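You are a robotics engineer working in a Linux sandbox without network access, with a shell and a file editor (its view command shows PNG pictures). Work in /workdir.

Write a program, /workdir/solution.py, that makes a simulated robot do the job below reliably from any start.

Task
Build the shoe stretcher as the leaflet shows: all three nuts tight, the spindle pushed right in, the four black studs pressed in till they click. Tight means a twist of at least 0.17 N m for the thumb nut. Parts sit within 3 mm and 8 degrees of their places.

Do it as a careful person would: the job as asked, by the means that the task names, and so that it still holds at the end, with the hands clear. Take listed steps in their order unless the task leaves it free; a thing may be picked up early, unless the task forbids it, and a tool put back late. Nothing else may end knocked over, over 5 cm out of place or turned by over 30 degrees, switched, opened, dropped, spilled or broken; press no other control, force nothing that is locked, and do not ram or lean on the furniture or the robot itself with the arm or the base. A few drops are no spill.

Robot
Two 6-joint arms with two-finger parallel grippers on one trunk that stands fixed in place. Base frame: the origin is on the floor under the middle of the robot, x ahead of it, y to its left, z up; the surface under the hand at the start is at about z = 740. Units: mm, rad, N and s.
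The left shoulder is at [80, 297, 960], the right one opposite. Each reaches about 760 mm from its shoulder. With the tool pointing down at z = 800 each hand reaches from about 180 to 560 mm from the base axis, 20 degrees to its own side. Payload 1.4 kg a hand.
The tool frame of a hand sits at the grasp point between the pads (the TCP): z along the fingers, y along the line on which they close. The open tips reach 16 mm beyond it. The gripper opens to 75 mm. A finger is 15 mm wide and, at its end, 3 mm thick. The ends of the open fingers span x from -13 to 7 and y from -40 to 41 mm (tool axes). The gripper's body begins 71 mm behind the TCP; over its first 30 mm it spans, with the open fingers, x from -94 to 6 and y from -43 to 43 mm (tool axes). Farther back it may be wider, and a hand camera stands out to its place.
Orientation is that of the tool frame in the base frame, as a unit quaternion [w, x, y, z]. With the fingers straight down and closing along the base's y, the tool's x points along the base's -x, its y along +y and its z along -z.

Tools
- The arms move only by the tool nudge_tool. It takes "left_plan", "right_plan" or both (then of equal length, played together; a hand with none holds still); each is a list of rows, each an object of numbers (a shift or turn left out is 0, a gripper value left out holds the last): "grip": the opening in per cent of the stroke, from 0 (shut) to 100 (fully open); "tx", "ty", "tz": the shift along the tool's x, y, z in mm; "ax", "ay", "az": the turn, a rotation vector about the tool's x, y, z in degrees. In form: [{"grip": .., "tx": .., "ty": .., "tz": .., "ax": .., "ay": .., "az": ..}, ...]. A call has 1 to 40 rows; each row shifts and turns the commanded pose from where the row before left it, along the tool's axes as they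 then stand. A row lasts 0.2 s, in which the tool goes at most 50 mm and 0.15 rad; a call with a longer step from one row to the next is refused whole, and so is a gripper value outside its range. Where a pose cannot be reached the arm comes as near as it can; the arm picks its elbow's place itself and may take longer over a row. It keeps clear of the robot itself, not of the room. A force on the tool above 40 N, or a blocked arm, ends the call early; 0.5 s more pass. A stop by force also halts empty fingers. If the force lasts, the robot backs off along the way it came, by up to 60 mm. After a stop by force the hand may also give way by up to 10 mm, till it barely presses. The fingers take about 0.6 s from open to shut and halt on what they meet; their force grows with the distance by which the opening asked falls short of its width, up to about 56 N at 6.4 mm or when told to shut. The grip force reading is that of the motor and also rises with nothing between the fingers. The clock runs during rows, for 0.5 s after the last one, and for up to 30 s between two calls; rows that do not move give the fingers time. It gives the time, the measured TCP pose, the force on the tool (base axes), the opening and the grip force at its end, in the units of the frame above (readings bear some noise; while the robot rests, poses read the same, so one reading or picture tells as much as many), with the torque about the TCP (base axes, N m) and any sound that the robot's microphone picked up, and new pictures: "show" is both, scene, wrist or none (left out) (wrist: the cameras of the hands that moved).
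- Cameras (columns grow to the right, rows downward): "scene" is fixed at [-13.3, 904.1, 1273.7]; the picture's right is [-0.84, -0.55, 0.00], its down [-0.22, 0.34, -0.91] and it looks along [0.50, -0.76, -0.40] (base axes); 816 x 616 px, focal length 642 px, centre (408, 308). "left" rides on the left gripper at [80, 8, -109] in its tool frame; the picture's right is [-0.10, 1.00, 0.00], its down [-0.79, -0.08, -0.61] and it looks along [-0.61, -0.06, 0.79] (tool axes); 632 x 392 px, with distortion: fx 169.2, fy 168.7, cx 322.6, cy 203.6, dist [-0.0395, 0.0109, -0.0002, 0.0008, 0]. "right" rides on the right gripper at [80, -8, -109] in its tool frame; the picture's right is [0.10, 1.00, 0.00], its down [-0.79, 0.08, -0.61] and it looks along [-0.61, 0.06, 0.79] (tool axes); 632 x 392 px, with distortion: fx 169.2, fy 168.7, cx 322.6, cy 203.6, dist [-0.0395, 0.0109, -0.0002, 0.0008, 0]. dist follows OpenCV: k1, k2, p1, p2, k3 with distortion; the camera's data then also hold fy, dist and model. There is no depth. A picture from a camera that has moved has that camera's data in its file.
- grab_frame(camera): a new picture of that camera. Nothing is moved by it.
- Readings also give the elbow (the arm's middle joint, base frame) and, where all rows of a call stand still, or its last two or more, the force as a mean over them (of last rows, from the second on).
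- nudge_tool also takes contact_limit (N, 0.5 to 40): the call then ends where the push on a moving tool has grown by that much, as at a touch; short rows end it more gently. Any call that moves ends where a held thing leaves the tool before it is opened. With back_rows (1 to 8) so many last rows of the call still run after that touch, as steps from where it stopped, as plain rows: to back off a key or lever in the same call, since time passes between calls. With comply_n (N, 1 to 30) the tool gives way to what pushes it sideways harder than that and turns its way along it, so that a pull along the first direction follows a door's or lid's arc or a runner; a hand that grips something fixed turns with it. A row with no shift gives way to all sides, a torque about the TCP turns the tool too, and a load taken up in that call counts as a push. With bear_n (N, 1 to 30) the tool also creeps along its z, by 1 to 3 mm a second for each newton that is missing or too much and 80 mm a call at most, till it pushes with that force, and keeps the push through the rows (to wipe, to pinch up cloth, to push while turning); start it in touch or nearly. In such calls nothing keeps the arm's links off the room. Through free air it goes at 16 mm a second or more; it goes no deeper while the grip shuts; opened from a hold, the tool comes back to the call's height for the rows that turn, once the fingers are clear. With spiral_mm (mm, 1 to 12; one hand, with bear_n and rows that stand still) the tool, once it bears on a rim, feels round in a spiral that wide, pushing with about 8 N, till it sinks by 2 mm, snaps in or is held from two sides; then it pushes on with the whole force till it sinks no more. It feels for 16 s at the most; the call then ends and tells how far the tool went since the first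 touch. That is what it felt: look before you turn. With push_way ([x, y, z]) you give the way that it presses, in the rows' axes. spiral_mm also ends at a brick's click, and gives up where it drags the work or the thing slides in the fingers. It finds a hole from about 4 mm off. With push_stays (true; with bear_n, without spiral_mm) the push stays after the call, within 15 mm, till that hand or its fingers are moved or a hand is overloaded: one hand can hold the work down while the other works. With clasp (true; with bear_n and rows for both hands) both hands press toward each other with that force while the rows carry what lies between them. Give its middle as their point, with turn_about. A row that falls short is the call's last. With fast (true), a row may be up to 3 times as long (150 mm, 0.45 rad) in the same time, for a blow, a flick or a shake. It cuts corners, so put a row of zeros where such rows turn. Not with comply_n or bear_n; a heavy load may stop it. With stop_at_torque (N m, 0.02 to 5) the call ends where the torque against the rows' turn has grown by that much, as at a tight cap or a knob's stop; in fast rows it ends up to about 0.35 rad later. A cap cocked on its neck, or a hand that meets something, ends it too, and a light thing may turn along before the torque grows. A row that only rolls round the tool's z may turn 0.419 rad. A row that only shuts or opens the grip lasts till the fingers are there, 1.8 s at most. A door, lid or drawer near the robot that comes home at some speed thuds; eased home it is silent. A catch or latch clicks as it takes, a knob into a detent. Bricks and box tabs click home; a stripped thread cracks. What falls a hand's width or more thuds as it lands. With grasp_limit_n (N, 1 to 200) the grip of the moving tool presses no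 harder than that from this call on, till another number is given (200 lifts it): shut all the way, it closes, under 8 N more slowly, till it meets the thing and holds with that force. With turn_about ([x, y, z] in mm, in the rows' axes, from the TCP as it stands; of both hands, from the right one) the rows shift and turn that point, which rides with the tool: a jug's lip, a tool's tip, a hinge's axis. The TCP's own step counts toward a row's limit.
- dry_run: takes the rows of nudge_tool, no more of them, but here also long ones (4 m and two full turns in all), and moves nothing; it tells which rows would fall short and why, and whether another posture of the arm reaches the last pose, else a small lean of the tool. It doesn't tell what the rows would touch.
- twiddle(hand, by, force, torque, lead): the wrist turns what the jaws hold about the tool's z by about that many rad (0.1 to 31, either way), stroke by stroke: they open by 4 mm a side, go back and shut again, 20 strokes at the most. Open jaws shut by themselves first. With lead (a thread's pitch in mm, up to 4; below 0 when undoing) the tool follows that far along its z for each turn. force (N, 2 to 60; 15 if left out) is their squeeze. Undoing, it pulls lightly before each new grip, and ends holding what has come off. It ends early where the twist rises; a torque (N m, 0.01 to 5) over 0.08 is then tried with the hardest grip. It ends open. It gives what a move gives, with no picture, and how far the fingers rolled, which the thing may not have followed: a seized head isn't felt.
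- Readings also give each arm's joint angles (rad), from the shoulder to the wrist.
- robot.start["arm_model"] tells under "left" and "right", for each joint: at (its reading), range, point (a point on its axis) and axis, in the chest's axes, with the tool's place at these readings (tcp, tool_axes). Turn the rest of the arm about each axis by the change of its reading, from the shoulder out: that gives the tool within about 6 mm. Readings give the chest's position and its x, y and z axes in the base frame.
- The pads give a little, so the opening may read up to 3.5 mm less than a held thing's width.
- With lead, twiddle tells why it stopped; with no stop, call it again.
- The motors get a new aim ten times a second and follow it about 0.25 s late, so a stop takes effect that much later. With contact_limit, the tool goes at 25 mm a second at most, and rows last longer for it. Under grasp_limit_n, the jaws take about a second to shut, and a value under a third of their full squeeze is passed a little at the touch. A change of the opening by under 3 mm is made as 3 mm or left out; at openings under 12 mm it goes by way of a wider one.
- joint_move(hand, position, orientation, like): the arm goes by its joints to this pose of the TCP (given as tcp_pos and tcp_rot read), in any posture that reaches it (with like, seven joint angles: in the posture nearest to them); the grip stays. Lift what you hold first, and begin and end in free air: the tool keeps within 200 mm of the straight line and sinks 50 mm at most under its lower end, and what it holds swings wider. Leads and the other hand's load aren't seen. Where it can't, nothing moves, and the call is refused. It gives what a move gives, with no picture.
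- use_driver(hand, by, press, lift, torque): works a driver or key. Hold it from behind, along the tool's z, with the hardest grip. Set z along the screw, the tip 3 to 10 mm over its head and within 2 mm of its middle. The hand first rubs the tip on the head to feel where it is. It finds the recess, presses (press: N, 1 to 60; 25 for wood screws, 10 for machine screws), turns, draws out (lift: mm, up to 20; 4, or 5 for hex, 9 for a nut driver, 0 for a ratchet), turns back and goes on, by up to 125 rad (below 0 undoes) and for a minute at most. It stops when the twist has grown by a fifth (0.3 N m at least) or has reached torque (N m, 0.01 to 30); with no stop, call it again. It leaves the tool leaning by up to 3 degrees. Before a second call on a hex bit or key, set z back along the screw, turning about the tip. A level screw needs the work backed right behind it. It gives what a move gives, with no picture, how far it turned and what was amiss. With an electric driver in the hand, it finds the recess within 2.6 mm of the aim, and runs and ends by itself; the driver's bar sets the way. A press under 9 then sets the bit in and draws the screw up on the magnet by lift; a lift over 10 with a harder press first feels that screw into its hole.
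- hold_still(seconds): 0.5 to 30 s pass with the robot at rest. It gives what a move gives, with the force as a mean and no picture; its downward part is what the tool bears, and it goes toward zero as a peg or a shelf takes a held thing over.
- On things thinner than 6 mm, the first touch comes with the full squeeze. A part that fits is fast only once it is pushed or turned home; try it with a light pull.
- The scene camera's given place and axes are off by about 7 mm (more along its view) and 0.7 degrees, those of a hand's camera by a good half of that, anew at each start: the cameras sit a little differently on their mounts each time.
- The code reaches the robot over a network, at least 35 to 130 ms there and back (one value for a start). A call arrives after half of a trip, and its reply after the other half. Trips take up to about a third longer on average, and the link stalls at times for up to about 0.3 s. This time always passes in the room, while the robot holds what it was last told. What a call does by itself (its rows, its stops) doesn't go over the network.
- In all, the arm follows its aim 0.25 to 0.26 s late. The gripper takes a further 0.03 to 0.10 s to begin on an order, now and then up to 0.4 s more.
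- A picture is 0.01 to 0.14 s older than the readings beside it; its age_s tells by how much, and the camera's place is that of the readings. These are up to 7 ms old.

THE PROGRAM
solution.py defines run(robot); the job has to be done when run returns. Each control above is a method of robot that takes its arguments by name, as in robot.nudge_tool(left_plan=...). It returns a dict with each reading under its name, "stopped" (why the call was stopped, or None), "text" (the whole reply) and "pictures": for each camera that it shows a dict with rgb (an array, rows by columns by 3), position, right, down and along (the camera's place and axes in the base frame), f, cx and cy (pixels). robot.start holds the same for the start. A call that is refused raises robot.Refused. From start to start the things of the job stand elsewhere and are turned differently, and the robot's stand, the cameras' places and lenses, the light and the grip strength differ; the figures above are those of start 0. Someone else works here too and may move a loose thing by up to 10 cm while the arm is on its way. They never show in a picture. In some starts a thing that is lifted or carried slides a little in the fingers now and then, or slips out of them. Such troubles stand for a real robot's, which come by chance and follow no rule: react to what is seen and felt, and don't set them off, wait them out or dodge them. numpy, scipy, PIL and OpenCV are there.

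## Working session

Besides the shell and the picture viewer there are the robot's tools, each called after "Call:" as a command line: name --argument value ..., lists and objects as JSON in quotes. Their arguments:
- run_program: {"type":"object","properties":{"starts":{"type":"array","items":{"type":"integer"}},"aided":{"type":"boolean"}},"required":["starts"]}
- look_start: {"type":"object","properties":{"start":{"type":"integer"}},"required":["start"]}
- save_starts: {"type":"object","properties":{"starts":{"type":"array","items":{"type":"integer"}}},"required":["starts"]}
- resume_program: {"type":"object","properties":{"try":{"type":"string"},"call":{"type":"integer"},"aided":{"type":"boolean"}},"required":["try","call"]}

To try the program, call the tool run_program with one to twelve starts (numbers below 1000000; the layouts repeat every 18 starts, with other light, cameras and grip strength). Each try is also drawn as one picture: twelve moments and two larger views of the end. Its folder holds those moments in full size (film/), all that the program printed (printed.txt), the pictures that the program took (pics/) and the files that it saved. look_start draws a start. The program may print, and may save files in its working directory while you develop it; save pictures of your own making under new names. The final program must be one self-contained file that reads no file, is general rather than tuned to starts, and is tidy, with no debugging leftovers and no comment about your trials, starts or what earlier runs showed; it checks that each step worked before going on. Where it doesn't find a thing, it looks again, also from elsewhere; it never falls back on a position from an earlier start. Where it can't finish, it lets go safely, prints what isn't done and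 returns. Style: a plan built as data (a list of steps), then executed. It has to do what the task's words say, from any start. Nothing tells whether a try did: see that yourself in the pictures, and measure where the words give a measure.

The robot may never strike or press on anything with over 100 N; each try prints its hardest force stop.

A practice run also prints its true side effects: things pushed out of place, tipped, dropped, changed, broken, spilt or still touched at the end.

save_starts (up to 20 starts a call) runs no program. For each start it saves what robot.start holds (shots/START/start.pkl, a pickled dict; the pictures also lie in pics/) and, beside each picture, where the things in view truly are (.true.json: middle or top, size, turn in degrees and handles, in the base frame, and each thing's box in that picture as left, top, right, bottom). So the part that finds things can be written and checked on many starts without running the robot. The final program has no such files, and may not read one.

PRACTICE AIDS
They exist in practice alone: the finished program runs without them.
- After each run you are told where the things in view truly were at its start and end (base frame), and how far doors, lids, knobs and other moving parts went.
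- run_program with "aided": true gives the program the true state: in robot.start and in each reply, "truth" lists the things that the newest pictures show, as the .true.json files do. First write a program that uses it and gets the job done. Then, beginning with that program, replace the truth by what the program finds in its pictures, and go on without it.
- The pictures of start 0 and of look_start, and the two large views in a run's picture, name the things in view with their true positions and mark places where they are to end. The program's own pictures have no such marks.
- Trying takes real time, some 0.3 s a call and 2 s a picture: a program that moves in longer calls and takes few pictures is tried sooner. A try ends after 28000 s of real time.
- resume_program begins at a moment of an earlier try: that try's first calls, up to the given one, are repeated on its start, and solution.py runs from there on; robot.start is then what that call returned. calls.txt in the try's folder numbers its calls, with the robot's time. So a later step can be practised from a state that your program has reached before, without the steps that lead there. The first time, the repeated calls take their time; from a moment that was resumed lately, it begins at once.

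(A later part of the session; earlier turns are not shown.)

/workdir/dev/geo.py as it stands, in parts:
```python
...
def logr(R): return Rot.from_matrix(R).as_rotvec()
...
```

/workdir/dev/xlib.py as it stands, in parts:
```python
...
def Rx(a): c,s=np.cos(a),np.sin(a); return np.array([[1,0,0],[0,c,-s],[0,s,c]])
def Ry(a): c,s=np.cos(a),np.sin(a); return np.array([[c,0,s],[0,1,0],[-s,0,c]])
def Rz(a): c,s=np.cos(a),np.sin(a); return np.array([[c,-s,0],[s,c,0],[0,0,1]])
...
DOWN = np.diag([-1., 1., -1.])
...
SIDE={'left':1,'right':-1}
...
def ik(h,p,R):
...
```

View /workdir/w/leaf.png

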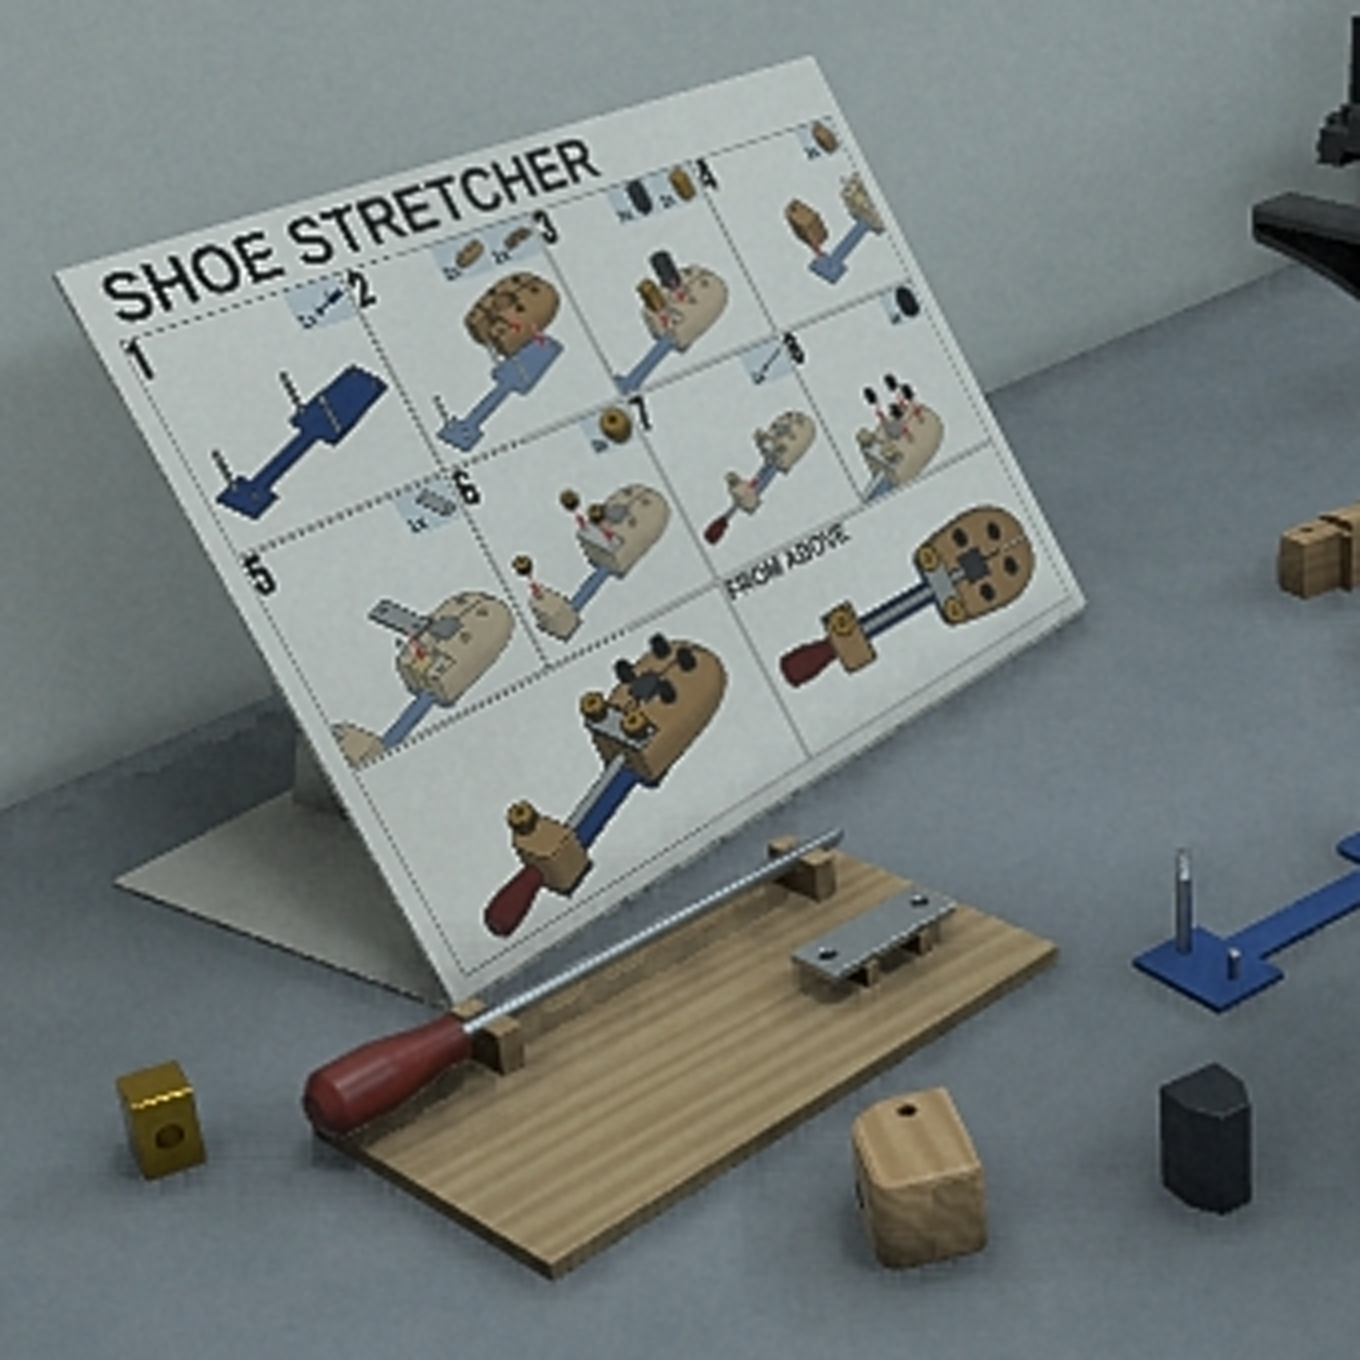

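View /workdir/start0/pics/000_scene.png

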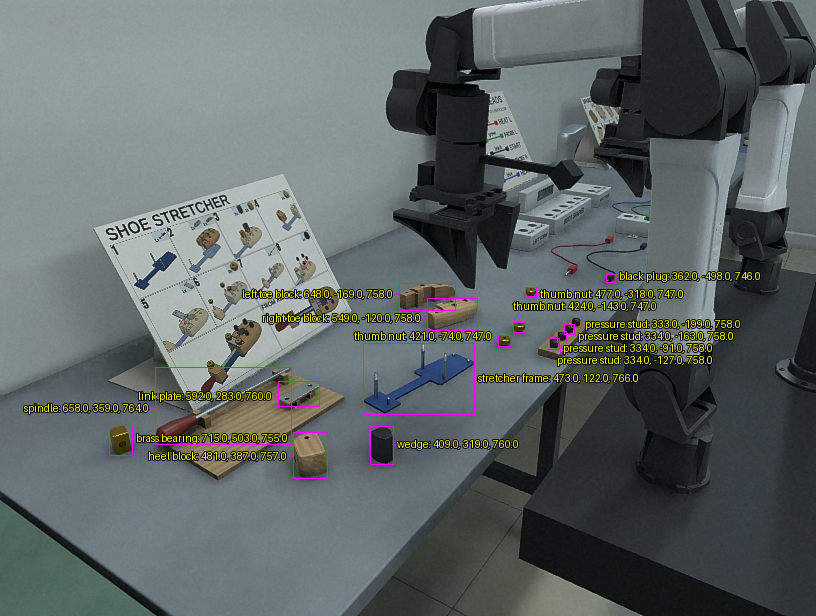

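```bash
cd /workdir; cat dev/fitparts.py dev/fitparts2.py dev/armerr.py dev/view.py dev/rect.py; cat solution.py; head -30 w/layouts.txt; cat runs/005_start17/printed.txt | head -70
```

```text
from ba import *
def load(run,use=None,skip=()):
    L=pickle.load(open(f'/workdir/runs/{run}/log.pkl','rb'))
    E={h:handeye(L[0],h) for h in SIDE}; seen={}
    for r in L[:use]:
        for t in r.get('truth',[]):
            if t['name'] in KIND and not any(u['name']==t['name'] and np.linalg.norm(np.subtract(u['centre'],t['centre']))<8 for u in seen.values()): seen[len(seen)]=t
    things=[dict(kind=KIND[t['name']],T=truepose(t),T0=truepose(t),sd=np.array([1e-5,1e-5,.006,.35,.35,1e-3])) for t in seen.values()]
    for t in things:
        if t['kind']=='spindle': t['sd']=np.array([.01,.01,.006,.35,.35,2])
        if t['kind'] in('link','stud'): t['sd'][5]=.3
    views=[]
    for i,r in enumerate(L[:use]):
        for h in SIDE:
            if h in r.get('pictures',{}) and i not in skip:
                cam=Cam(r['pictures'][h]); cam.T=cam.given@E[h][1]; classes(cam)
                views.append(dict(cam=cam,i=i,h=h,r=r,E=E[h][0],T0=cam.T.copy(),piv=np.array(r[h+'_tcp_pos']),ids=list(range(len(things))),w=r[h+'_gripper_width']))
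    return views,things
def setocc(views):
    for v in views: v['occ']=gripper(v['cam'].T@inv(v['E']),v['w'])
if __name__=='__main__':
    views,things=load('003_start2',skip=(0,))
    objs=[(SH[t['kind']],t['T']) for t in things]
    for v in views:
        setocc([v]); s=coarse(v['cam'],objs,v['occ'],v['piv']); D=v['cam'].T@inv(v['T0'])
        print(v['i'],v['h'],round(s,2),np.degrees(logr(D[:3,:3])),apply(D,v['piv'])-v['piv'])
    pickle.dump(([v['cam'].T for v in views],[t['T'] for t in things]),open('/workdir/w/ba003.pkl','wb'))
from fitparts import *
views,things=load('003_start2',skip=(0,))
a,b=pickle.load(open('/workdir/w/ba003.pkl','rb'))
for v,T in zip(views,a): v['cam'].T=T
for t,T in zip(things,b): t['T']=T
fix={'frame':['hx0'],'toeL':[],'heel':['r1','c'],'nut':['c'],'spindle':['x1','x2','x3'],'stud':['z2','z0']}
free={n:[k for k in PAR[n] if k not in fix.get(n,[])] for n in PAR if n not in SHARE and n!='finger'}
for r in eval(sys.argv[1]):
    setocc(views); sd=adjust(views,things,free if r>0 else {},abs(r))
showpar(free,sd); savepar()
pickle.dump(([v['cam'].T for v in views],[t['T'] for t in things]),open('/workdir/w/ba003.pkl','wb'))
objs=[(SH[t['kind']],t['T']) for t in things]
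V={v['i']:v for v in views}
sheet([label(draw(V[i]['cam'],objs,2,V[i]['occ'],crop=(0,0,632,200)),i) for i in (29,32,38)],1,'/workdir/w/a.png')
from rect import *
from xlib import *
from scipy.optimize import least_squares
D={h:[] for h in SIDE}
for v in views:
    r,h=v['r'],v['h']; Tt=v['cam'].T@inv(v['E']); Tr=v['T0']@inv(v['E']); q=ik(h,Tr[:3,3],Tr[:3,:3])
    e=np.degrees(logr(Tt[:3,:3]@Tr[:3,:3].T)); dq=ik(h,Tt[:3,3],Tt[:3,:3])-q
    D[h].append((q,Tt,Tr))
    print(v['i'],h[0],'rot',e,'pos',Tt[:3,3]-Tr[:3,3],'q',q,'dq',np.degrees(dq))
import sys; sys.path.insert(0,'/workdir/dev')
from xlib import *
import cv2
def K(p): return np.array([[p['f'],0,p['cx']],[0,p.get('fy',p['f']),p['cy']],[0,0,1]])
def proj(p,P,Rc=None,pos=None):
    Rc=np.array([p['right'],p['down'],p['along']]) if Rc is None else Rc
    pos=p['position'] if pos is None else pos
    c=(np.atleast_2d(P)-pos)@Rc.T
    x,y=c[:,0]/c[:,2],c[:,1]/c[:,2]
    if 'dist' in p:
        k1,k2,p1,p2,_=p['dist']; r2=x*x+y*y; k=1+k1*r2+k2*r2*r2
        x,y=x*k+2*p1*x*y+p2*(r2+2*x*x),y*k+p1*(r2+2*y*y)+2*p2*x*y
    return np.stack([p['f']*x+p['cx'],p.get('fy',p['f'])*y+p['cy']],1)
def lookat(p,tgt,half=45,n=400,Rc=None,pos=None):
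    # virtual pinhole looking at tgt, upright
    pos=p['position'] if pos is None else pos
    z=np.array(tgt,float)-pos; d=np.linalg.norm(z); z/=d
    x=np.cross(z,[0,0,1.]); x/=np.linalg.norm(x); y=np.cross(z,x)
    g=np.linspace(-half,half,n); u,v=np.meshgrid(g,g)
    P=np.array(tgt)+u[...,None]*x+v[...,None]*y
    m=proj(p,P.reshape(-1,3),Rc,pos).reshape(n,n,2).astype(np.float32)
    return cv2.remap(np.ascontiguousarray(p['rgb'][...,::-1]),m[...,0],m[...,1],cv2.INTER_CUBIC)
def sheet(ims,cols,name):
    h=max(i.shape[0] for i in ims); w=max(i.shape[1] for i in ims)
    ims=[np.pad(i,((0,h-i.shape[0]),(0,w-i.shape[1]),(0,0))) for i in ims]
    while len(ims)%cols: ims.append(np.zeros_like(ims[0]))
    cv2.imwrite(name,np.vstack([np.hstack(ims[i:i+cols]) for i in range(0,len(ims),cols)]))
def label(im,t):
    cv2.putText(im,str(t),(4,18),0,0.6,(0,0,255),2); return im
from fitparts import *
views,things=load('003_start2',skip=(0,))
a,b=pickle.load(open('/workdir/w/ba003.pkl','rb'))
for v,T in zip(views,a): v['cam'].T=T
for t,T in zip(things,b): t['T']=T
V={v['i']:v for v in views}; TH={t['kind']:t for t in things}
def rect(i,T,x0,x1,y0,y1,z,sc=5,ax=(0,1,2),tick=10):
    X,Y=np.meshgrid(np.arange(x0,x1,1/sc),np.arange(y1,y0,-1/sc)); P=np.zeros(X.shape+(3,)); P[...,ax[0]]=X; P[...,ax[1]]=Y; P[...,ax[2]]=z
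    cam=V[i]['cam'] if isinstance(i,int) else i
    m=cam.project(apply(T,P)).astype(np.float32)
    im=cv2.remap(np.ascontiguousarray(cam.rgb[...,::-1]),m[...,0],m[...,1],cv2.INTER_CUBIC); g=im.copy()
    for x in range(int(np.ceil(x0/tick))*tick,x1,tick): cv2.line(g,(int((x-x0)*sc),0),(int((x-x0)*sc),9999),(0,255,255)); cv2.putText(im,str(x),(int((x-x0)*sc)+2,10),0,.35,(0,0,255))
    for y in range(int(np.ceil(y0/tick))*tick,y1,tick): cv2.line(g,(0,int((y1-y)*sc)),(9999,int((y1-y)*sc)),(0,255,255)); cv2.putText(im,str(y),(0,int((y1-y)*sc)-2),0,.35,(0,0,255))
    return cv2.addWeighted(im,.75,g,.25,0)
import sys; sys.path.insert(0,'/workdir/dev')
from xlib import *
def run(robot):
    x=X(robot)
    x.go('left',[280,330,960],down(0))
    x.go('right',[330,-250,950],down(0),show='wrist')
    def show(name,L,y=-665):
        x.go('right',[300,-450,1000],down(-30),quiet=True)
        for side,roll in L:
            R=Rz(rad(-90))@Ry(-rad(side))@Rz(rad(roll))@DOWN
            p=np.array([345,y,965 if side<50 else 985])
            if x.jm('right',p,R): x.snap('scene',name)
        x.jm('right',[300,-450,1000],down(-30))
    show('finger',[(25,0),(25,90),(25,45)])
    x.grip('right',0,show='wrist',tag='shut')
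    show('finger',[(25,0),(25,90),(25,45)])
    for g in (25,50,75,100): x.grip('right',g,show='wrist',tag='open')
    c=np.array([491,-349,0])+Rz(rad(-91))@[-6,-5,0]; c[2]=769
    x.pick('right',c,down(-91),op=70)
    show('toe',[(20,90),(80,90),(85,0),(20,0),(20,170),(60,170)],-645)
    x.put('right',c,down(-91),op=70)
    c=np.array([415,-336,760])
    x.pick('right',c,down(0),op=60); show('nut',[(25,0),(75,0)]); x.put('right',c,down(0),op=60)
    t=sorted(thing(robot.start,'pressure stud'),key=lambda t:t['centre'][1])[0]
    c=np.array([*t['centre'][:2],772.5])
    x.pick('right',c,down(-82),op=50); show('stud',[(25,0),(75,0)])
    x.go('right',[350,-250,860],down(0),show='wrist',tag='block')
    x.save()
start 0
    stretcher frame [473.0, 122.0, 766.0] [216.0, 61.0, 51.0] -100.0 0 [740.0, 791.0]
    left toe block [648.0, -169.0, 758.0] [132.0, 41.0, 37.0] -105.0 0 [740.0, 777.0]
    right toe block [549.0, -120.0, 758.0] [132.0, 41.0, 37.0] -106.0 0 [740.0, 777.0]
    brass bearing [715.0, 503.0, 755.0] [22.0, 20.0, 30.0] -21.0 0 [740.0, 770.0]
    wedge [409.0, 319.0, 760.0] [27.0, 24.0, 40.0] 163.0 0 [740.0, 780.0]
    heel block [481.0, 387.0, 757.0] [36.0, 50.0, 34.0] -124.0 0 [740.0, 774.0]
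    link plate [592.0, 283.0, 760.0] [24.0, 64.0, 4.0] -3.0 0 [758.0, 762.0]
    spindle [658.0, 359.0, 764.0] [240.0, 26.0, 26.0] -93.0 9 [749.0, 779.0]
    pressure stud [334.0, -91.0, 758.0] [16.0, 16.0, 20.0] -90.0 0 [748.0, 768.0]
    pressure stud [334.0, -127.0, 758.0] [16.0, 16.0, 20.0] -90.0 0 [748.0, 768.0]
    pressure stud [334.0, -163.0, 758.0] [16.0, 16.0, 20.0] -90.0 0 [748.0, 768.0]
    pressure stud [333.0, -199.0, 758.0] [16.0, 16.0, 20.0] -90.0 0 [748.0, 768.0]
    thumb nut [424.0, -143.0, 747.0] [23.0, 23.0, 14.0] 97.0 0 [740.0, 754.0]
    thumb nut [421.0, -74.0, 747.0] [23.0, 23.0, 14.0] 131.0 0 [740.0, 754.0]
    thumb nut [477.0, -318.0, 747.0] [23.0, 23.0, 14.0] -124.0 0 [740.0, 754.0]
    black plug [362.0, -498.0, 746.0] [12.0, 12.0, 52.0] -90.0 90 [740.0, 752.0]
start 1
    stretcher frame [328.0, 138.0, 766.0] [216.0, 61.0, 51.0] -178.0 0 [740.0, 791.0]
    left toe block [563.0, -359.0, 758.0] [132.0, 41.0, 37.0] -82.0 0 [740.0, 777.0]
    right toe block [448.0, -304.0, 758.0] [132.0, 41.0, 37.0] -87.0 0 [740.0, 777.0]
    brass bearing [370.0, 43.0, 755.0] [22.0, 20.0, 30.0] -62.0 0 [740.0, 770.0]
    wedge [283.0, 206.0, 760.0] [27.0, 24.0, 40.0] 104.0 0 [740.0, 780.0]
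    heel block [458.0, -39.0, 757.0] [36.0, 50.0, 34.0] -155.0 0 [740.0, 774.0]
    link plate [528.0, 137.0, 760.0] [24.0, 64.0, 4.0] 8.0 0 [758.0, 762.0]
    spindle [577.0, 224.0, 764.0] [240.0, 26.0, 26.0] -82.0 9 [749.0, 779.0]
    pressure stud [237.0, -305.0, 758.0] [16.0, 16.0, 20.0] -85.0 0 [748.0, 768.0]
    pressure stud [241.0, -340.0, 758.0] [16.0, 16.0, 20.0] -85.0 0 [748.0, 768.0]
    pressure stud [244.0, -376.0, 758.0] [16.0, 16.0, 20.0] -85.0 0 [748.0, 768.0]
    pressure stud [247.0, -412.0, 758.0] [16.0, 16.0, 20.0] -85.0 0 [748.0, 768.0]
1  left [280. 330. 960.] err [-0.4  3.7 -2.4] [0.8  0.23 0.23] [-0.5, -0.1, -0.1] 75.1 []
2  right [ 330. -250.  950.] err [ 1.5 -0.4  0.9] [ 0.11 -0.46 -0.34] [0.5, 0.1, 1.0] 75.1 []
4 jm right jm err [ 0.2 -1.4  0.7] [-0.16 -0.16  0.04] None []
6 jm right jm err [-0.2 -0.1  1.8] [-0.18 -0.3  -0.29] None []
8 jm right jm err [0.1 0.1 1.1] [-0.22  0.08  0.05] None []
10 jm right jm err [-0.3  0.4  0.9] [0.06 0.22 0.09] None []
11 shut right 0 0.0 43.8 [-0.2, -0.2, 0.5] None []
13 jm right jm err [ 0.9 -1.7  1.6] [-0.32 -0.63  0.14] None []
15 jm right jm err [-0.2 -0.6  1.1] [ 0.04 -0.22  0.05] None []
17 jm right jm err [0.2 0.6 2.1] [-0.3  -0.07  0.34] None []
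19 jm right jm err [-0.8  0.8  1.2] [ 0.06  0.22 -0.13] None []
20 open right 25 19.0 0.1 [-1.0, 1.3, -1.0] None []
21 open right 50 37.1 0.0 [-0.6, 0.1, 0.3] None []
22 open right 75 56.1 0.1 [-1.1, 0.3, -0.5] None []
23 open right 100 75.1 0.0 [-0.3, 0.8, -0.7] None []
27 atpick right [ 486.11 -342.91  769.  ] err [-1.91  2.11 -0.6 ] [ 0.08  0.4  -0.13] [-4.1, 0.1, 0.5] 53.0 []
28 grip right 0 38.1 56.8 [-0.7, -0.1, 1.1] None []
30 held right [ 486.11 -342.91  889.  ] err [ 0.99 -1.49 -0.5 ] [-0.32  0.    0.11] [-2.9, 0.8, -1.9] 38.1 []
32 jm right jm err [ 2.7  3.9 -2.5] [ 0.55 -0.46 -0.62] stopped (right hand): the held thing left the tool; the commanded pose is now the measured one ['heard: thud', 'stopped (right hand): the held thing left the tool; the commanded pose is now the measured one']
34 jm right jm err [ 0.9 -1.4 -0.1] [ 0.14 -0.16 -0.01] None []
36 jm right jm err [ 0.8 -0.1 -1.1] [-0.07  0.45  0.25] None []
38 jm right jm err [-0.5  0.2  1.4] [-0.36  0.03  0.16] None []
REFUSED jm it found no way there; nothing moved
REFUSED jm it found no way there; nothing moved
40 jm right jm err [-0.2  1.   0.4] [0.03 0.11 0.09] None []
43 put right [ 486.11 -342.91  768.  ] err [-5.21  0.91 -4.  ] [ 0.08  0.4  -0.38] [-4.5, 0.2, 1.0] 0.0 []
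44 grip right 70 52.0 0.1 [-0.5, -0.7, -0.2] None []
49 atpick right [ 415. -336.  760.] err [-0.4  0.3  0.4] [0.   0.11 0.  ] [-0.8, 0.3, 0.2] 44.9 []
50 grip right 0 21.8 56.8 [0.3, 0.8, -0.5] None []
52 held right [ 415. -336.  880.] err [0.1 0.2 0.3] [ 0.    0.34 -0.23] [-2.5, 0.8, -1.8] 21.8 []
54 jm right jm err [ 0.7 -1.6 -0.8] [-0.34 -0.21 -0.2 ] None []
56 jm right jm err [ 1.1 -1.  -2.6] [0.34 0.28 0.09] None []
58 jm right jm err [-1.1  0.6 -1.3] [ 0.23  0.41 -0.02] None []
STOP stopped in row 6 (right hand): the held thing left the tool; the commanded pose is now the measured one []
61 put right [ 415. -336.  759.] err [ 0.8 -0.6  1. ] [-0.11 -0.34  0.  ] [-0.3, -0.5, 1.1] 0.0 []
62 grip right 60 44.5 0.0 [0.4, -0.2, 0.1] None []
67 atpick right [ 305.  -276.   772.5] err [-1.3  0.3 -1. ] [-0.02  0.32  0.11] [-3.9, -0.1, 2.1] 37.4 []
68 grip right 0 14.3 57.3 [-1.1, -0.2, -0.2] None []
70 held right [ 305.  -276.   892.5] err [-1.1 -0.7 -1. ] [-0.01  0.16 -0.13] [-0.3, 0.8, -0.1] 14.3 []
72 jm right jm err [-0.3 -0.4  2.6] [ 0.01 -0.33 -0.01] None []
74 jm right jm err [ 1.  -1.2 -0.8] [ 0.11  0.08 -0.16] None []
76 jm right jm err [-1.6  0.6 -1.7] [ 0.29  0.63 -0.27] None []
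77 block right [ 350. -250.  860.] err [ 1.5 -0.3  2.8] [-0.11 -0.92  0.23] [-3.1, -0.4, -0.1] 14.3 []
```

```bash
cd /workdir/dev; export OMP_NUM_THREADS=1 OPENBLAS_NUM_THREADS=1; python armerr.py; cat ../runs/003_start2/calls.txt | head -20; cat ../runs/003_start2/printed.txt | head -60
```

```text
2 l rot [ 0.56 -1.44 -2.13] pos [ 0.16 -0.15  1.26] q [-0.31  0.26  1.85  1.03  0.01  0.31] dq [-0.77 -1.08  0.84 -0.98  0.96 -1.38]
3 l rot [ 0.58 -1.17 -2.33] pos [ 0.39 -0.1   1.11] q [-0.19  0.34  2.12  0.68  0.    0.19] dq [-0.75 -0.94  0.79 -0.9   0.77 -1.59]
4 l rot [ 0.26 -1.39 -1.96] pos [ 2.88 -1.32 -0.03] q [-0.61  0.22  2.29  0.63  0.   -0.6 ] dq [-0.76 -0.38  0.47 -1.08  1.02 -1.2 ]
5 l rot [ 0.49 -0.86 -2.37] pos [-1.94 -1.02  0.11] q [0.15 0.17 2.35 0.62 0.   0.89] dq [-0.65 -1.01  1.02 -0.95  0.34 -1.73]
6 l rot [ 1.62 -0.57 -1.57] pos [-1.55 -0.61  2.56] q [ 0.16  0.19  2.41  0.02 -0.08 -0.14] dq [-0.71 -1.16  0.96 -0.51  0.88 -1.51]
7 l rot [ 0.82 -2.02 -1.63] pos [1.86 0.68 1.79] q [ 0.08  0.14  2.42  0.43 -0.5  -1.26] dq [-0.22 -1.16  0.91 -1.02  0.43 -1.7 ]
8 l rot [ 1.12 -0.13 -2.09] pos [-2.82 -3.29  2.34] q [0.3  0.19 2.38 0.23 0.41 0.84] dq [-0.89 -1.61  1.72 -1.21  0.56 -1.62]
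9 l rot [ 0.47 -0.88 -2.01] pos [0.46 1.11 0.9 ] q [ 0.13  0.5   1.89  0.74  0.   -0.13] dq [-0.23 -0.84  0.92 -1.03  0.33 -1.78]
10 l rot [ 0.46 -1.26 -2.1 ] pos [ 2.81 -1.1   1.62] q [-0.18  0.27  2.25  0.63 -0.   -1.04] dq [-0.68 -0.85  0.68 -0.99  0.68 -1.43]
11 l rot [ 0.44 -0.5  -2.46] pos [-1.72 -1.24  0.54] q [0.43 0.45 1.98 0.71 0.   0.61] dq [-0.42 -0.8   0.96 -0.81  0.17 -2.05]
12 l rot [ 0.76 -2.23 -1.45] pos [2.48 0.39 1.1 ] q [-0.41 -0.06  2.63  0.2  -0.37 -0.74] dq [-0.66 -0.92  0.72 -1.03  1.18 -1.42]
13 l rot [ 0.09 -2.35 -1.82] pos [ 2.93 -1.88  0.58] q [-0.42 -0.08  2.63  0.54 -0.52 -1.46] dq [-1.01 -1.01  0.58 -1.19  1.   -1.  ]
14 l rot [ 0.75  0.07 -1.92] pos [-2.57 -2.01  2.17] q [-0.12 -0.02  2.58  0.37  0.48  1.13] dq [-1.02 -1.16  0.63  0.14  0.52 -1.17]
15 l rot [ 0.56 -1.41 -2.08] pos [ 2.58  0.29 -0.03] q [-0.5   1.2   0.64  1.29 -0.    0.18] dq [-0.38 -0.97  1.73 -1.75  1.15 -1.72]
16 l rot [ 1.39 -1.01 -1.66] pos [0.35 1.75 0.52] q [-0.52  0.79  1.46  0.47  0.08  0.18] dq [-0.31 -0.36  0.66 -0.65  1.01 -1.94]
17 l rot [ 0.46 -2.29 -1.54] pos [ 2.58 -1.4  -0.5 ] q [-0.64  0.71  1.58  0.58 -0.34 -0.86] dq [-0.55 -0.41  0.92 -1.6   1.39 -1.51]
18 l rot [ 0.67 -1.21 -2.12] pos [-0.54  0.24 -0.22] q [-0.09  0.7   1.59  0.42  0.04  0.1 ] dq [-0.12 -0.91  2.01 -2.33 -0.17 -2.14]
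19 l rot [ 0.58 -0.72 -2.39] pos [ 1.28 -0.76  0.3 ] q [-0.08  1.06  0.9   1.18  0.01  0.11] dq [-0.49 -0.52  0.82 -0.98  0.63 -1.9 ]
20 l rot [ 1.27 -1.47 -2.05] pos [-0.69 -1.79 -0.46] q [-0.42  1.    1.03  0.71  0.18  0.41] dq [-0.68 -1.09  2.52 -2.62  1.07 -2.  ]
21 l rot [ 0.52 -1.39 -2.16] pos [ 2.65 -1.66 -1.35] q [-0.96  0.71  1.51  0.92  0.    0.11] dq [-0.62  0.38 -0.41 -0.36  1.44 -1.54]
22 l rot [ 0.42 -2.42 -1.53] pos [ 3.72 -1.06 -1.53] q [-1.06  0.39  2.07  0.3  -0.2  -0.44] dq [-0.56  0.24  0.11 -0.83  1.79 -1.8 ]
23 l rot [ 1.26 -1.45 -2.01] pos [-0.58 -0.03  0.34] q [-0.91  0.41  2.04  0.32  0.23  0.53] dq [-0.84 -0.13  0.31 -0.5   1.35 -1.85]
24 l rot [ 1.18 -2.   -1.64] pos [ 2.04  0.21 -2.53] q [-0.98  0.92  1.11  0.67  0.02  0.04] dq [-0.47  0.23  0.24 -0.68  1.6  -2.05]
25 l rot [-0.02 -1.39 -2.05] pos [ 2.18 -4.35 -3.41] q [-1.18  1.05  0.85  1.25 -0.01 -1.06] dq [-0.46  0.58 -0.18 -0.95  1.28 -1.58]
26 l rot [ 1.08 -1.83 -1.9 ] pos [ 0.64 -0.83 -1.11] q [-0.8   0.99  0.98  0.74 -0.06 -0.12] dq [-0.58 -0.16  0.66 -0.88  1.33 -2.07]
28 r rot [-0.38  0.4   2.5 ] pos [ 1.78 -3.4  -1.39] q [ 0.7   0.79  1.32  1.03  0.   -0.09] dq [-0.22  0.52 -0.5   0.54 -0.05  2.72]
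29 r rot [-0.73  0.45  2.42] pos [ 3.12 -2.24 -2.53] q [1.03 0.48 1.86 0.81 0.   1.15] dq [-0.48  0.61 -0.21  0.46 -0.04  2.9 ]
30 r rot [-0.47 -0.53  2.67] pos [ 2.07 -1.91 -2.49] q [0.97 0.23 2.2  0.6  0.29 1.19] dq [-0.16  0.59 -0.14  0.51 -0.39  3.02]
31 r rot [-1.59 -0.04  2.99] pos [-0.49 -2.64 -2.23] q [ 0.73  0.3   2.14  0.27 -0.04 -0.1 ] dq [ 0.07  0.51 -0.35  0.75  0.11  3.16]
32 r rot [0.66 0.36 2.69] pos [ 0.71 -1.    0.46] q [ 0.05  0.95  1.09  1.1   0.01 -0.05] dq [-0.11  0.62 -1.2   0.95  0.67  2.79]
33 r rot [-0.62  0.76  2.76] pos [-1.13 -0.79 -0.75] q [ 0.05  0.63  1.71  0.37 -0.01 -0.05] dq [-0.04  0.39 -0.67  1.05  0.61  2.8 ]
34 r rot [0.28 0.54 2.47] pos [ 2.09 -1.2  -0.14] q [0.34 0.59 1.74 0.8  0.01 1.22] dq [-0.37  0.3  -0.53  0.67  0.43  2.84]
35 r rot [ 0.16 -0.64  2.52] pos [ 1.46 -0.49  0.2 ] q [0.19 0.51 1.87 0.67 0.43 1.36] dq [-0.17  0.25 -0.44  0.77  0.25  2.95]
36 r rot [ 0.99 -0.02  2.85] pos [0.31 3.02 1.6 ] q [-0.26  0.6   1.72  0.82  0.   -1.31] dq [ 0.13  0.43 -0.94  0.77  0.95  2.73]
37 r rot [1.21 1.53 2.33] pos [-1.1   1.92  0.08] q [-0.1   0.56  1.79  0.75 -0.43 -1.46] dq [-0.19  0.52 -1.02  1.04  1.13  2.72]
38 r rot [-0.89  0.68  2.46] pos [-0.5  -2.11 -0.72] q [ 0.04  0.46  2.    0.15 -0.02 -0.04] dq [-0.23  0.35 -0.63  0.96  0.58  2.76]
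39 r rot [-0.81  0.62  2.63] pos [-0.86 -2.21 -0.25] q [ 0.06  0.68  1.64  0.31 -0.02 -0.06] dq [-0.25  0.24 -0.58  0.96  0.75  2.88]
40 r rot [0.31 0.49 2.61] pos [ 0.76 -1.72  0.52] q [ 0.2   0.62  1.69  0.84  0.   -0.19] dq [-0.13  0.48 -0.85  0.8   0.37  2.75]
41 r rot [-1.34  0.72  2.49] pos [-1.14 -1.71 -1.4 ] q [ 0.26  0.23  2.4  -0.07 -0.14 -0.22] dq [-0.12  0.31 -0.35  0.7   0.51  2.82]
42 r rot [0.03 0.34 2.43] pos [ 2.45 -1.9   0.51] q [0.52 0.15 2.41 0.57 0.01 0.52] dq [-0.44  0.21 -0.38  0.47  0.22  2.87]
43 r rot [-0.2  -0.43  2.48] pos [ 1.95 -1.57 -0.27] q [ 0.44 -0.09  2.65  0.42  0.25  0.88] dq [-0.33  0.29 -0.22  0.36  0.07  2.93]
45 l rot [ 1.46 -0.83 -1.68] pos [-1.42 -0.15  1.89] q [-0.58  0.21  1.74  0.75  0.28  0.53] dq [-0.75 -0.45  0.33 -0.23  1.12 -1.63]
1 1.4 s nudge_tool
2 3.0 s nudge_tool
3 4.2 s nudge_tool
4 6.8 s nudge_tool
5 11.0 s nudge_tool
6 13.4 s nudge_tool
7 16.0 s nudge_tool
8 20.4 s nudge_tool
9 23.3 s nudge_tool
10 25.9 s nudge_tool
11 30.1 s nudge_tool
12 34.2 s nudge_tool
13 36.0 s nudge_tool
14 41.2 s nudge_tool
15 44.2 s nudge_tool
16 45.6 s nudge_tool
17 48.2 s nudge_tool
18 51.4 s nudge_tool
19 52.8 s nudge_tool
20 54.4 s nudge_tool
1  right [ 280. -330.  960.] err [ 0.3 -1.6  0.5] [-0.34 -0.23 -0.23] [0.0, 0.6, 0.8] 75.1 []
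2  left [330. 200. 900.] err [1.5 0.3 0.6] [ 0.46 -0.34  0.  ] [-3.1, 1.2, -0.9] 75.1 []
3 wedge left [317. 242. 816.] err [ 3.2 -0.3  0.4] [ 0.23 -0.23  0.  ] [-0.3, -1.0, 1.9] 75.1 []
4 wedge left [266.71 186.18 816.  ] err [-0.91  0.02 -1.2 ] [0.32 0.06 0.36] [1.7, -1.1, -0.6] 75.1 []
5 wedge left [291.43 302.29 816.  ] err [-0.13 -1.09 -0.8 ] [ 0.26  0.02 -0.1 ] [1.8, -0.8, 0.1] 75.1 []
6 heel left [385.78 346.   808.86] err [ 0.42 -0.3   0.84] [ 0.22 -0.16  0.06] [2.6, -0.2, -0.8] 75.1 []
7 heel left [326.43 277.23 808.86] err [0.57 0.97 1.74] [0.09 0.14 0.29] [-0.1, 1.4, 1.3] 75.1 []
UNREACH heel [272.54 282.71 808.86]
8 heel left [341.46 425.29 808.86] err [-0.56  0.01  1.24] [ 0.03 -0.08 -0.17] [0.2, -0.4, -1.3] 75.1 []
9 heel left [372. 346. 811.] err [0.  1.4 0.8] [ 0.34 -0.11  0.34] [-1.2, 0.3, 1.4] 75.1 []
10 heel left [321.71 290.18 811.  ] err [-0.41  0.02 -0.1 ] [ 0.01  0.41 -0.05] [-1.3, 0.6, 0.1] 75.1 []
11 heel left [346.43 406.29 811.  ] err [ 0.47 -0.59 -0.4 ] [ 0.16 -0.04 -0.41] [-0.9, -0.9, 1.2] 75.1 []
12 wedge left [271.43 173.23 813.86] err [-0.13 -0.63  0.34] [0.29 0.44 0.3 ] [0.2, 0.6, -1.7] 75.1 []
13 wedge left [217.54 178.71 813.86] err [ 2.66  0.49 -0.16] [ 0.19 -0.01  1.54] [0.9, -1.2, 0.4] 75.1 []
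14 wedge left [298.32 314.23 813.86] err [-1.62  0.17  1.34] [ 0.12 -0.1   1.14] [-2.3, -0.3, 0.5] 75.1 []
15 link left [470.34  59.25 806.  ] err [4.56 7.25 0.9 ] [-0.04 -0.23  1.7 ] [-6.8, 4.4, 0.2] 75.1 []
16 link left [487.79  52.9  804.5 ] err [ 4.51  6.7  -2.9 ] [0.14 0.54 1.74] [4.5, -2.9, -1.0] 75.1 []
17 link left [404.     5.43 804.5 ] err [ 6.9   5.87 -0.8 ] [0.35 0.19 1.62] [-3.9, 2.6, -0.2] 75.1 []
18 spindle left [533.57 252.   809.5 ] err [0.93 6.8  2.  ] [-0.11 -0.07  1.03] [0.4, 0.3, 0.0] 75.1 []
19 spindle left [515. 252. 811.] err [-0.7  6.2  2.3] [ 0.34 -0.11  1.38] [-4.6, -0.5, -0.5] 75.1 []
20 spindle left [558.57  82.   809.5 ] err [3.03 6.2  1.5 ] [0.06 0.04 1.31] [-6.0, 3.5, 1.6] 75.1 []
21 bearing left [266.65 -11.94 816.  ] err [ 8.15 -0.86  2.9 ] [0.41 0.06 1.48] [-1.6, 2.6, -0.8] 75.1 []
22 bearing left [223.   -35.57 814.5 ] err [ 7.2  -0.13 -0.6 ] [0.33 0.49 1.47] [0.5, -1.0, -1.1] 75.1 []
23 bearing left [302.1    8.61 814.5 ] err [4.4  0.39 1.  ] [-0.15 -0.03  0.99] [-0.2, 0.4, 0.2] 75.1 []
UNREACH frame [ 350.6  -144.93  828.  ]
24 frame left [ 352.64 -147.85  826.5 ] err [11.06  2.95  2.9 ] [-0.08 -0.17  1.68] [2.4, -3.3, -0.5] 75.1 []
25 frame left [ 265.88 -131.48  828.  ] err [9.92 2.28 1.2 ] [0.06 0.41 1.44] [-2.1, 3.9, -0.7] 75.1 []
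26 frame left [ 431.38 -103.05  826.5 ] err [ 7.22  3.75 -0.5 ] [0.18 0.3  1.05] [-1.5, 2.1, -0.9] 75.1 []
27  left [300. 300. 950.] err [-0.9  2.2 -0.2] [0.   0.57 1.49] [-3.4, -0.1, -0.8] 75.1 []
28 frame right [369.75 -36.3  828.  ] err [-2.35 -0.3   0.9 ] [ 0.07  0.14 -0.31] [-5.0, -3.5, -0.8] 75.1 []
29 frame right [270.3  -30.25 828.  ] err [ 0.1  -0.15 -1.9 ] [-0.35  0.31 -0.18] [0.1, -0.6, 1.0] 75.1 []
STOP None ["right hand out of reach, approached as far as the arm can: row 3 (row 3: the arm would meet the robot's body; short by 5.0 mm and 0.035 rad)"]
30 frame right [216.15 -52.04 827.04] err [ 4.85  2.24 -0.64] [-1.56 -1.15 -0.11] [1.6, 1.1, -0.9] 75.1 ["right hand out of reach, approached as far as the arm can: row 3 (row 3: the arm would meet the robot's body; short by 5.0 mm and 0.035 rad)"]
31 frame right [333.87 -60.51 826.5 ] err [-1.07  0.51  1.4 ] [0.44 0.3  0.28] [1.0, 1.1, 0.5] 75.1 []
32 toes right [ 500. -277.  814.] err [-3.7  1.9 -0.1] [0.34 0.   0.11] [-4.6, 0.8, 0.1] 75.1 []
33 toes right [ 513.57 -277.    812.5 ] err [-2.17 -0.3  -3.7 ] [ 0.47  0.63 -0.01] [-2.7, -0.6, 0.0] 75.1 []
34 toes right [ 422. -215.  814.] err [-0.2  0.6 -2.5] [ 0.49  0.32 -0.49] [1.7, 0.2, 0.3] 75.1 []
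35 toes right [ 422.   -201.43  812.5 ] err [-2.4   0.73 -2.3 ] [0.07 0.41 0.01] [2.0, 0.6, 0.7] 75.1 []
36 toes right [ 438. -355.  814.] err [-1.2 -0.1 -0.2] [0.16 0.   0.32] [-3.5, 1.0, 0.3] 75.1 []
37 toes right [ 438.   -368.57  812.5 ] err [-1.3  -0.23 -2.1 ] [ 0.35  0.47 -0.11] [-0.2, 0.3, 0.0] 75.1 []
38 toes right [ 481.78 -285.    811.86] err [-0.78  0.5   0.54] [ 0.34 -0.16 -0.38] [1.0, 0.7, 0.2] 75.1 []
39 toes right [ 549.78 -271.    811.86] err [-2.98 -1.4   2.04] [ 0.39  0.2  -0.13] [-5.2, -0.6, 1.0] 75.1 []
40 nuts right [ 403. -222.  814.] err [-1.  -0.3 -0.7] [0.11 0.46 0.23] [-0.3, -0.4, -1.3] 75.1 []
41 nuts right [ 401.05 -222.    811.11] err [-0.05  0.3  -0.71] [0.58 0.56 0.06] [2.2, 0.7, -0.7] 75.1 []
42 studs right [ 249.07 -216.38  806.  ] err [1.33 0.58 2.7 ] [ 0.58 -0.32 -0.25] [-0.7, 0.6, 0.0] 75.1 []
STOP None ["right hand out of reach, approached as far as the arm can: row 4 (row 4: the arm would meet the robot's body; short by 4.0 mm and 0.07 rad)"]
43 studs right [ 213.   -207.22  803.86] err [15.   -3.78  1.44] [-12.91   3.71 -12.58] [1.4, 0.9, -0.7] 75.1 ["right hand out of reach, approached as far as the arm can: row 4 (row 4: the arm would meet the robot's body; short by 4.0 mm and 0.07 rad)"]
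44  right [ 280. -330.  960.] err [-1.1  0.9 -1.2] [ 0.23 -0.34  0.11] [-0.5, -0.3, 0.2] 75.1 []
45  left [400. 100. 950.] err [ 3.5  5.3 -0.3] [0.07 0.34 1.08] [-2.7, 0.9, -0.4] 75.1 []
[]
```

```bash
cd /workdir/dev; export OMP_NUM_THREADS=1 OPENBLAS_NUM_THREADS=1; cat > armerr2.py <<'E'
from rect import *
from xlib import *
from scipy.optimize import least_squares
D={h:[] for h in SIDE}
for v in views:
    r,h=v['r'],v['h']; Tt=v['cam'].T@inv(v['E']); Tr=v['T0']@inv(v['E']); q=ik(h,Tr[:3,3],Tr[:3,:3])
    D[h].append((q,Tt,Tr,v['i'],np.sqrt(np.diag(v['C'])) if 'C' in v else None))
def axes(h,q):
    out=[]; R=Rz(q[0]); p=np.array([60,300*SIDE[h],960.]); out.append((p,R[:,2])); p=p+R@[20,0,0]; out.append((p,R[:,1]))
    R=R@Ry(q[1]); p=p+R@[0,0,264]; out.append((p,R[:,1]))
    R=R@Ry(q[2]-np.pi/2); p=p+R@[245,0,60]; out.append((p,R[:,1]))
    R=R@Ry(q[3]-np.pi/2); p=p+R@[0,0,-74]; out.append((p,R[:,0]))
    R=R@Rx(q[4]); out.append((p,R[:,2])); R=R@Rz(q[5]); return out,p+R@[-44,0,-166.3],R@DOWN
def cols(h,q,which):
    ax,p,R=axes(h,q); tw=lambda c,a:np.r_[np.degrees(1)*a,np.cross(a,p-c)]*np.radians(1); C={}
    for j,(c,a) in enumerate(ax): C['q%d'%j]=tw(c,a)
    for k in range(2): C['b%d'%k]=tw(ax[0][0],np.eye(3)[k])
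    for k in range(3): C['t%d'%k]=np.r_[0,0,0,np.eye(3)[k]]
    for k in range(2): C['er%d'%k]=tw(p,R[:,k])
    for k in range(3): C['et%d'%k]=np.r_[0,0,0,R[:,k]]
    m=[(ax[2][0]*.5+ax[1][0]*.5,1.5),(ax[2][0],.5),((ax[2][0]+ax[3][0])/2,1.),(ax[4][0],.6),(ax[5][0]+R[:,2]*70,.9)]
    for j,lo in ((1,0),(2,2),(3,3),(4,4)):
        tau=sum(np.cross(c-ax[j][0],[0,0,-9.81*w])@ax[j][1] for c,w in m[lo:])/1000
        C['s%d'%j]=tw(*ax[j])*tau/(10 if j<3 else 1)
    for j in range(6): C['g%d'%j]=tw(*ax[j])*q[j]
    return np.array([C[k] for k in which]).T
W=np.array([1/.15]*3+[1/.5]*3)
Q=['q%d'%j for j in range(6)];B=['b0','b1'];T=['t0','t1','t2'];ER=['er0','er1'];ET=['et0','et1','et2'];S=['s1','s2','s3','s4'];G=['g%d'%j for j in range(6)]
for which in (Q,Q+B,Q+B+T,Q+B+T+ER+ET,Q+B+S,Q+B+T+S,Q+B+T+ER+ET+S,Q+B+T+G):
  print(which)
  for h in SIDE:
    A=np.vstack([cols(h,q,which)*W[:,None] for q,*_ in D[h]]); b=np.concatenate([np.r_[np.degrees(logr(Tt[:3,:3]@Tr[:3,:3].T)),Tt[:3,3]-Tr[:3,3]]*W for q,Tt,Tr,*_ in D[h]])
    x=np.linalg.solve(A.T@A+np.eye(len(which))/4,A.T@b); res=(b-A@x).reshape(-1,6)/W
    print('  ',h,x,'rms',res.std(0))
    if which==Q+B+T+ER+ET+S: print(np.c_[[d[3] for d in D[h]],res])
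E
python armerr2.py
```

```text
['q0', 'q1', 'q2', 'q3', 'q4', 'q5']
   left [-0.44 -0.34  0.57 -0.9   0.77 -1.87] rms [0.4  0.23 0.21 1.27 1.4  1.8 ]
   right [-0.13  0.31 -0.38  0.57  0.35  2.77] rms [0.39 0.19 0.18 1.11 1.5  1.14]
['q0', 'q1', 'q2', 'q3', 'q4', 'q5', 'b0', 'b1']
   left [-0.46  0.5   0.67 -1.    0.54 -1.79 -0.06 -1.03] rms [0.2  0.24 0.2  1.23 1.29 1.24]
   right [-0.19  1.6  -0.4   0.52  0.78  2.78 -0.01 -1.33] rms [0.16 0.17 0.15 1.04 0.71 0.45]
['q0', 'q1', 'q2', 'q3', 'q4', 'q5', 'b0', 'b1', 't0', 't1', 't2']
   left [-0.08  0.99  0.44 -1.23  0.49 -2.12 -0.03 -1.09 -2.63 -2.29  1.9 ] rms [0.2  0.23 0.2  0.93 1.   0.8 ]
   right [-0.07  1.07  0.1   0.31  0.73  2.68 -0.05 -1.05  2.11 -0.32  0.4 ] rms [0.14 0.18 0.15 0.9  0.59 0.34]
['q0', 'q1', 'q2', 'q3', 'q4', 'q5', 'b0', 'b1', 't0', 't1', 't2', 'er0', 'er1', 'et0', 'et1', 'et2']
   left [-0.16  1.03  0.39 -1.32  0.39 -2.03 -0.02 -1.03 -2.32 -2.31 -0.4  -0.16  0.    0.24  0.93 -2.99] rms [0.19 0.22 0.2  0.43 0.71 0.71]
   right [-0.17  1.02 -0.06  0.3   0.84  2.77 -0.12 -0.94  1.8  -0.19 -1.45  0.06  0.16  0.42  0.44 -1.88] rms [0.13 0.16 0.15 0.6  0.54 0.27]
['q0', 'q1', 'q2', 'q3', 'q4', 'q5', 'b0', 'b1', 's1', 's2', 's3', 's4']
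   left [-0.47 -0.23  1.15 -1.15  0.67 -1.79 -0.19 -0.96  0.63 -0.84  0.43  0.66] rms [0.2  0.25 0.19 1.06 1.15 0.76]
   right [-0.2   1.56 -0.36  0.45  0.82  2.77 -0.06 -1.27 -0.04 -0.18  0.46  1.11] rms [0.1  0.11 0.15 0.65 0.78 0.35]
['q0', 'q1', 'q2', 'q3', 'q4', 'q5', 'b0', 'b1', 't0', 't1', 't2', 's1', 's2', 's3', 's4']
   left [-0.06  0.39  0.29 -1.25  0.57 -2.14 -0.08 -0.99 -2.21 -2.7   1.14  0.28  0.64  0.34  0.98] rms [0.21 0.23 0.18 0.58 0.71 0.65]
   right [-0.05  0.79 -0.07  0.43  0.79  2.64 -0.11 -1.03  1.95 -0.56 -0.54  0.16  0.04  0.45  0.98] rms [0.07 0.1  0.15 0.51 0.64 0.26]
['q0', 'q1', 'q2', 'q3', 'q4', 'q5', 'b0', 'b1', 't0', 't1', 't2', 'er0', 'er1', 'et0', 'et1', 'et2', 's1', 's2', 's3', 's4']
   left [-0.17  0.46  0.47 -1.07  0.46 -2.03 -0.06 -1.   -1.89 -2.49 -0.21 -0.13 -0.15 -0.11  0.86 -1.46  0.3  -0.04  0.27  1.  ] rms [0.19 0.21 0.18 0.42 0.64 0.61]
[[ 2.    0.02 -0.23  0.06 -0.46 -0.06  0.81]
 [ 3.    0.03  0.   -0.14 -0.1  -0.48  0.3 ]
 [ 4.    0.04  0.02  0.24 -0.26 -0.08 -0.84]
 [ 5.   -0.1   0.01 -0.18 -0.07 -0.28 -0.8 ]
 [ 6.    0.16  0.25  0.04 -0.07 -0.63  0.22]
 [ 7.   -0.1  -0.04  0.12 -0.1   0.55  0.47]
 [ 8.    0.48 -0.37 -0.32 -0.11 -0.36  0.58]
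 [ 9.   -0.05  0.09  0.19  0.09  0.98  0.12]
 [10.    0.17 -0.03  0.09 -0.06  0.19  0.06]
 [11.   -0.08  0.17 -0.27  0.23 -0.11  0.17]
 [12.   -0.03  0.02  0.17  0.09  0.14 -0.22]
 [13.   -0.03  0.02  0.   -0.58 -0.72  0.26]
 [14.   -0.06  0.12 -0.11 -0.24  0.11  0.15]
 [15.    0.01 -0.24  0.11  0.83  0.8   0.84]
 [16.    0.07  0.29  0.13  0.45  1.51 -0.25]
 [17.   -0.04 -0.19  0.24 -0.25 -0.39 -0.3 ]
 [18.   -0.69 -0.41 -0.36  0.53  0.48 -1.96]
 [19.    0.03  0.21 -0.19  0.47 -0.52  0.18]
 [20.   -0.13 -0.59 -0.24  0.15 -1.39 -1.12]
 [21.    0.21  0.07  0.04  0.09 -0.78  0.66]
 [22.    0.13 -0.11  0.21  0.67 -0.24 -0.25]
 [23.    0.05  0.1  -0.19 -0.74 -0.58  0.22]
 [24.    0.19 -0.03  0.12  0.58  0.63 -0.15]
 [25.   -0.15 -0.05  0.15 -0.23  0.44  0.01]
 [26.    0.07  0.06 -0.15 -0.96 -0.32  0.39]
 [45.    0.03  0.23  0.05 -0.06  0.93  0.44]]
   right [-0.16  0.89 -0.16  0.49  0.82  2.76 -0.11 -1.06  1.74 -0.22  0.08  0.02 -0.03  0.36  0.52  0.64  0.14 -0.01  0.51  1.05] rms [0.06 0.09 0.15 0.51 0.55 0.25]
[[28.   -0.03 -0.08 -0.09  0.51 -0.11  0.09]
 [29.    0.04  0.09 -0.17  0.4  -0.19  0.18]
 [30.   -0.09 -0.08  0.14 -0.59  0.17 -0.19]
 [31.    0.   -0.02  0.31 -1.07  1.2   0.01]
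 [32.    0.04  0.04  0.09  0.58  0.13 -0.16]
 [33.   -0.03  0.11  0.07 -0.34  0.43 -0.43]
 [34.    0.03  0.09 -0.12  0.   -0.34  0.05]
 [35.   -0.04  0.11  0.14 -0.72  0.22 -0.14]
 [36.   -0.01 -0.07  0.25  0.51  0.99  0.25]
 [37.    0.1   0.16 -0.06 -0.38 -0.19  0.09]
 [38.   -0.03 -0.03 -0.18  0.31 -1.05 -0.1 ]
 [39.    0.07 -0.12 -0.01  0.11 -0.86  0.52]
 [40.   -0.13  0.1   0.02  0.46 -0.3  -0.13]
 [41.    0.09 -0.09 -0.11 -0.37  0.14 -0.18]
 [42.    0.07 -0.07 -0.17  0.63 -0.11  0.43]
 [43.   -0.04 -0.08 -0.09  0.06 -0.15 -0.29]]
['q0', 'q1', 'q2', 'q3', 'q4', 'q5', 'b0', 'b1', 't0', 't1', 't2', 'g0', 'g1', 'g2', 'g3', 'g4', 'g5']
   left [-0.1   0.34  0.55 -0.41  0.52 -2.15 -0.03 -0.97 -2.63 -2.55 -0.48 -0.09  0.3  -0.13 -0.56 -0.57 -0.13] rms [0.22 0.22 0.13 0.65 0.74 0.75]
   right [-0.06  0.65  0.01  1.22  0.79  2.65 -0.11 -1.05  2.03 -0.56 -1.81  0.03  0.27 -0.08 -0.66 -0.59 -0.05] rms [0.07 0.1  0.14 0.54 0.62 0.28]
```

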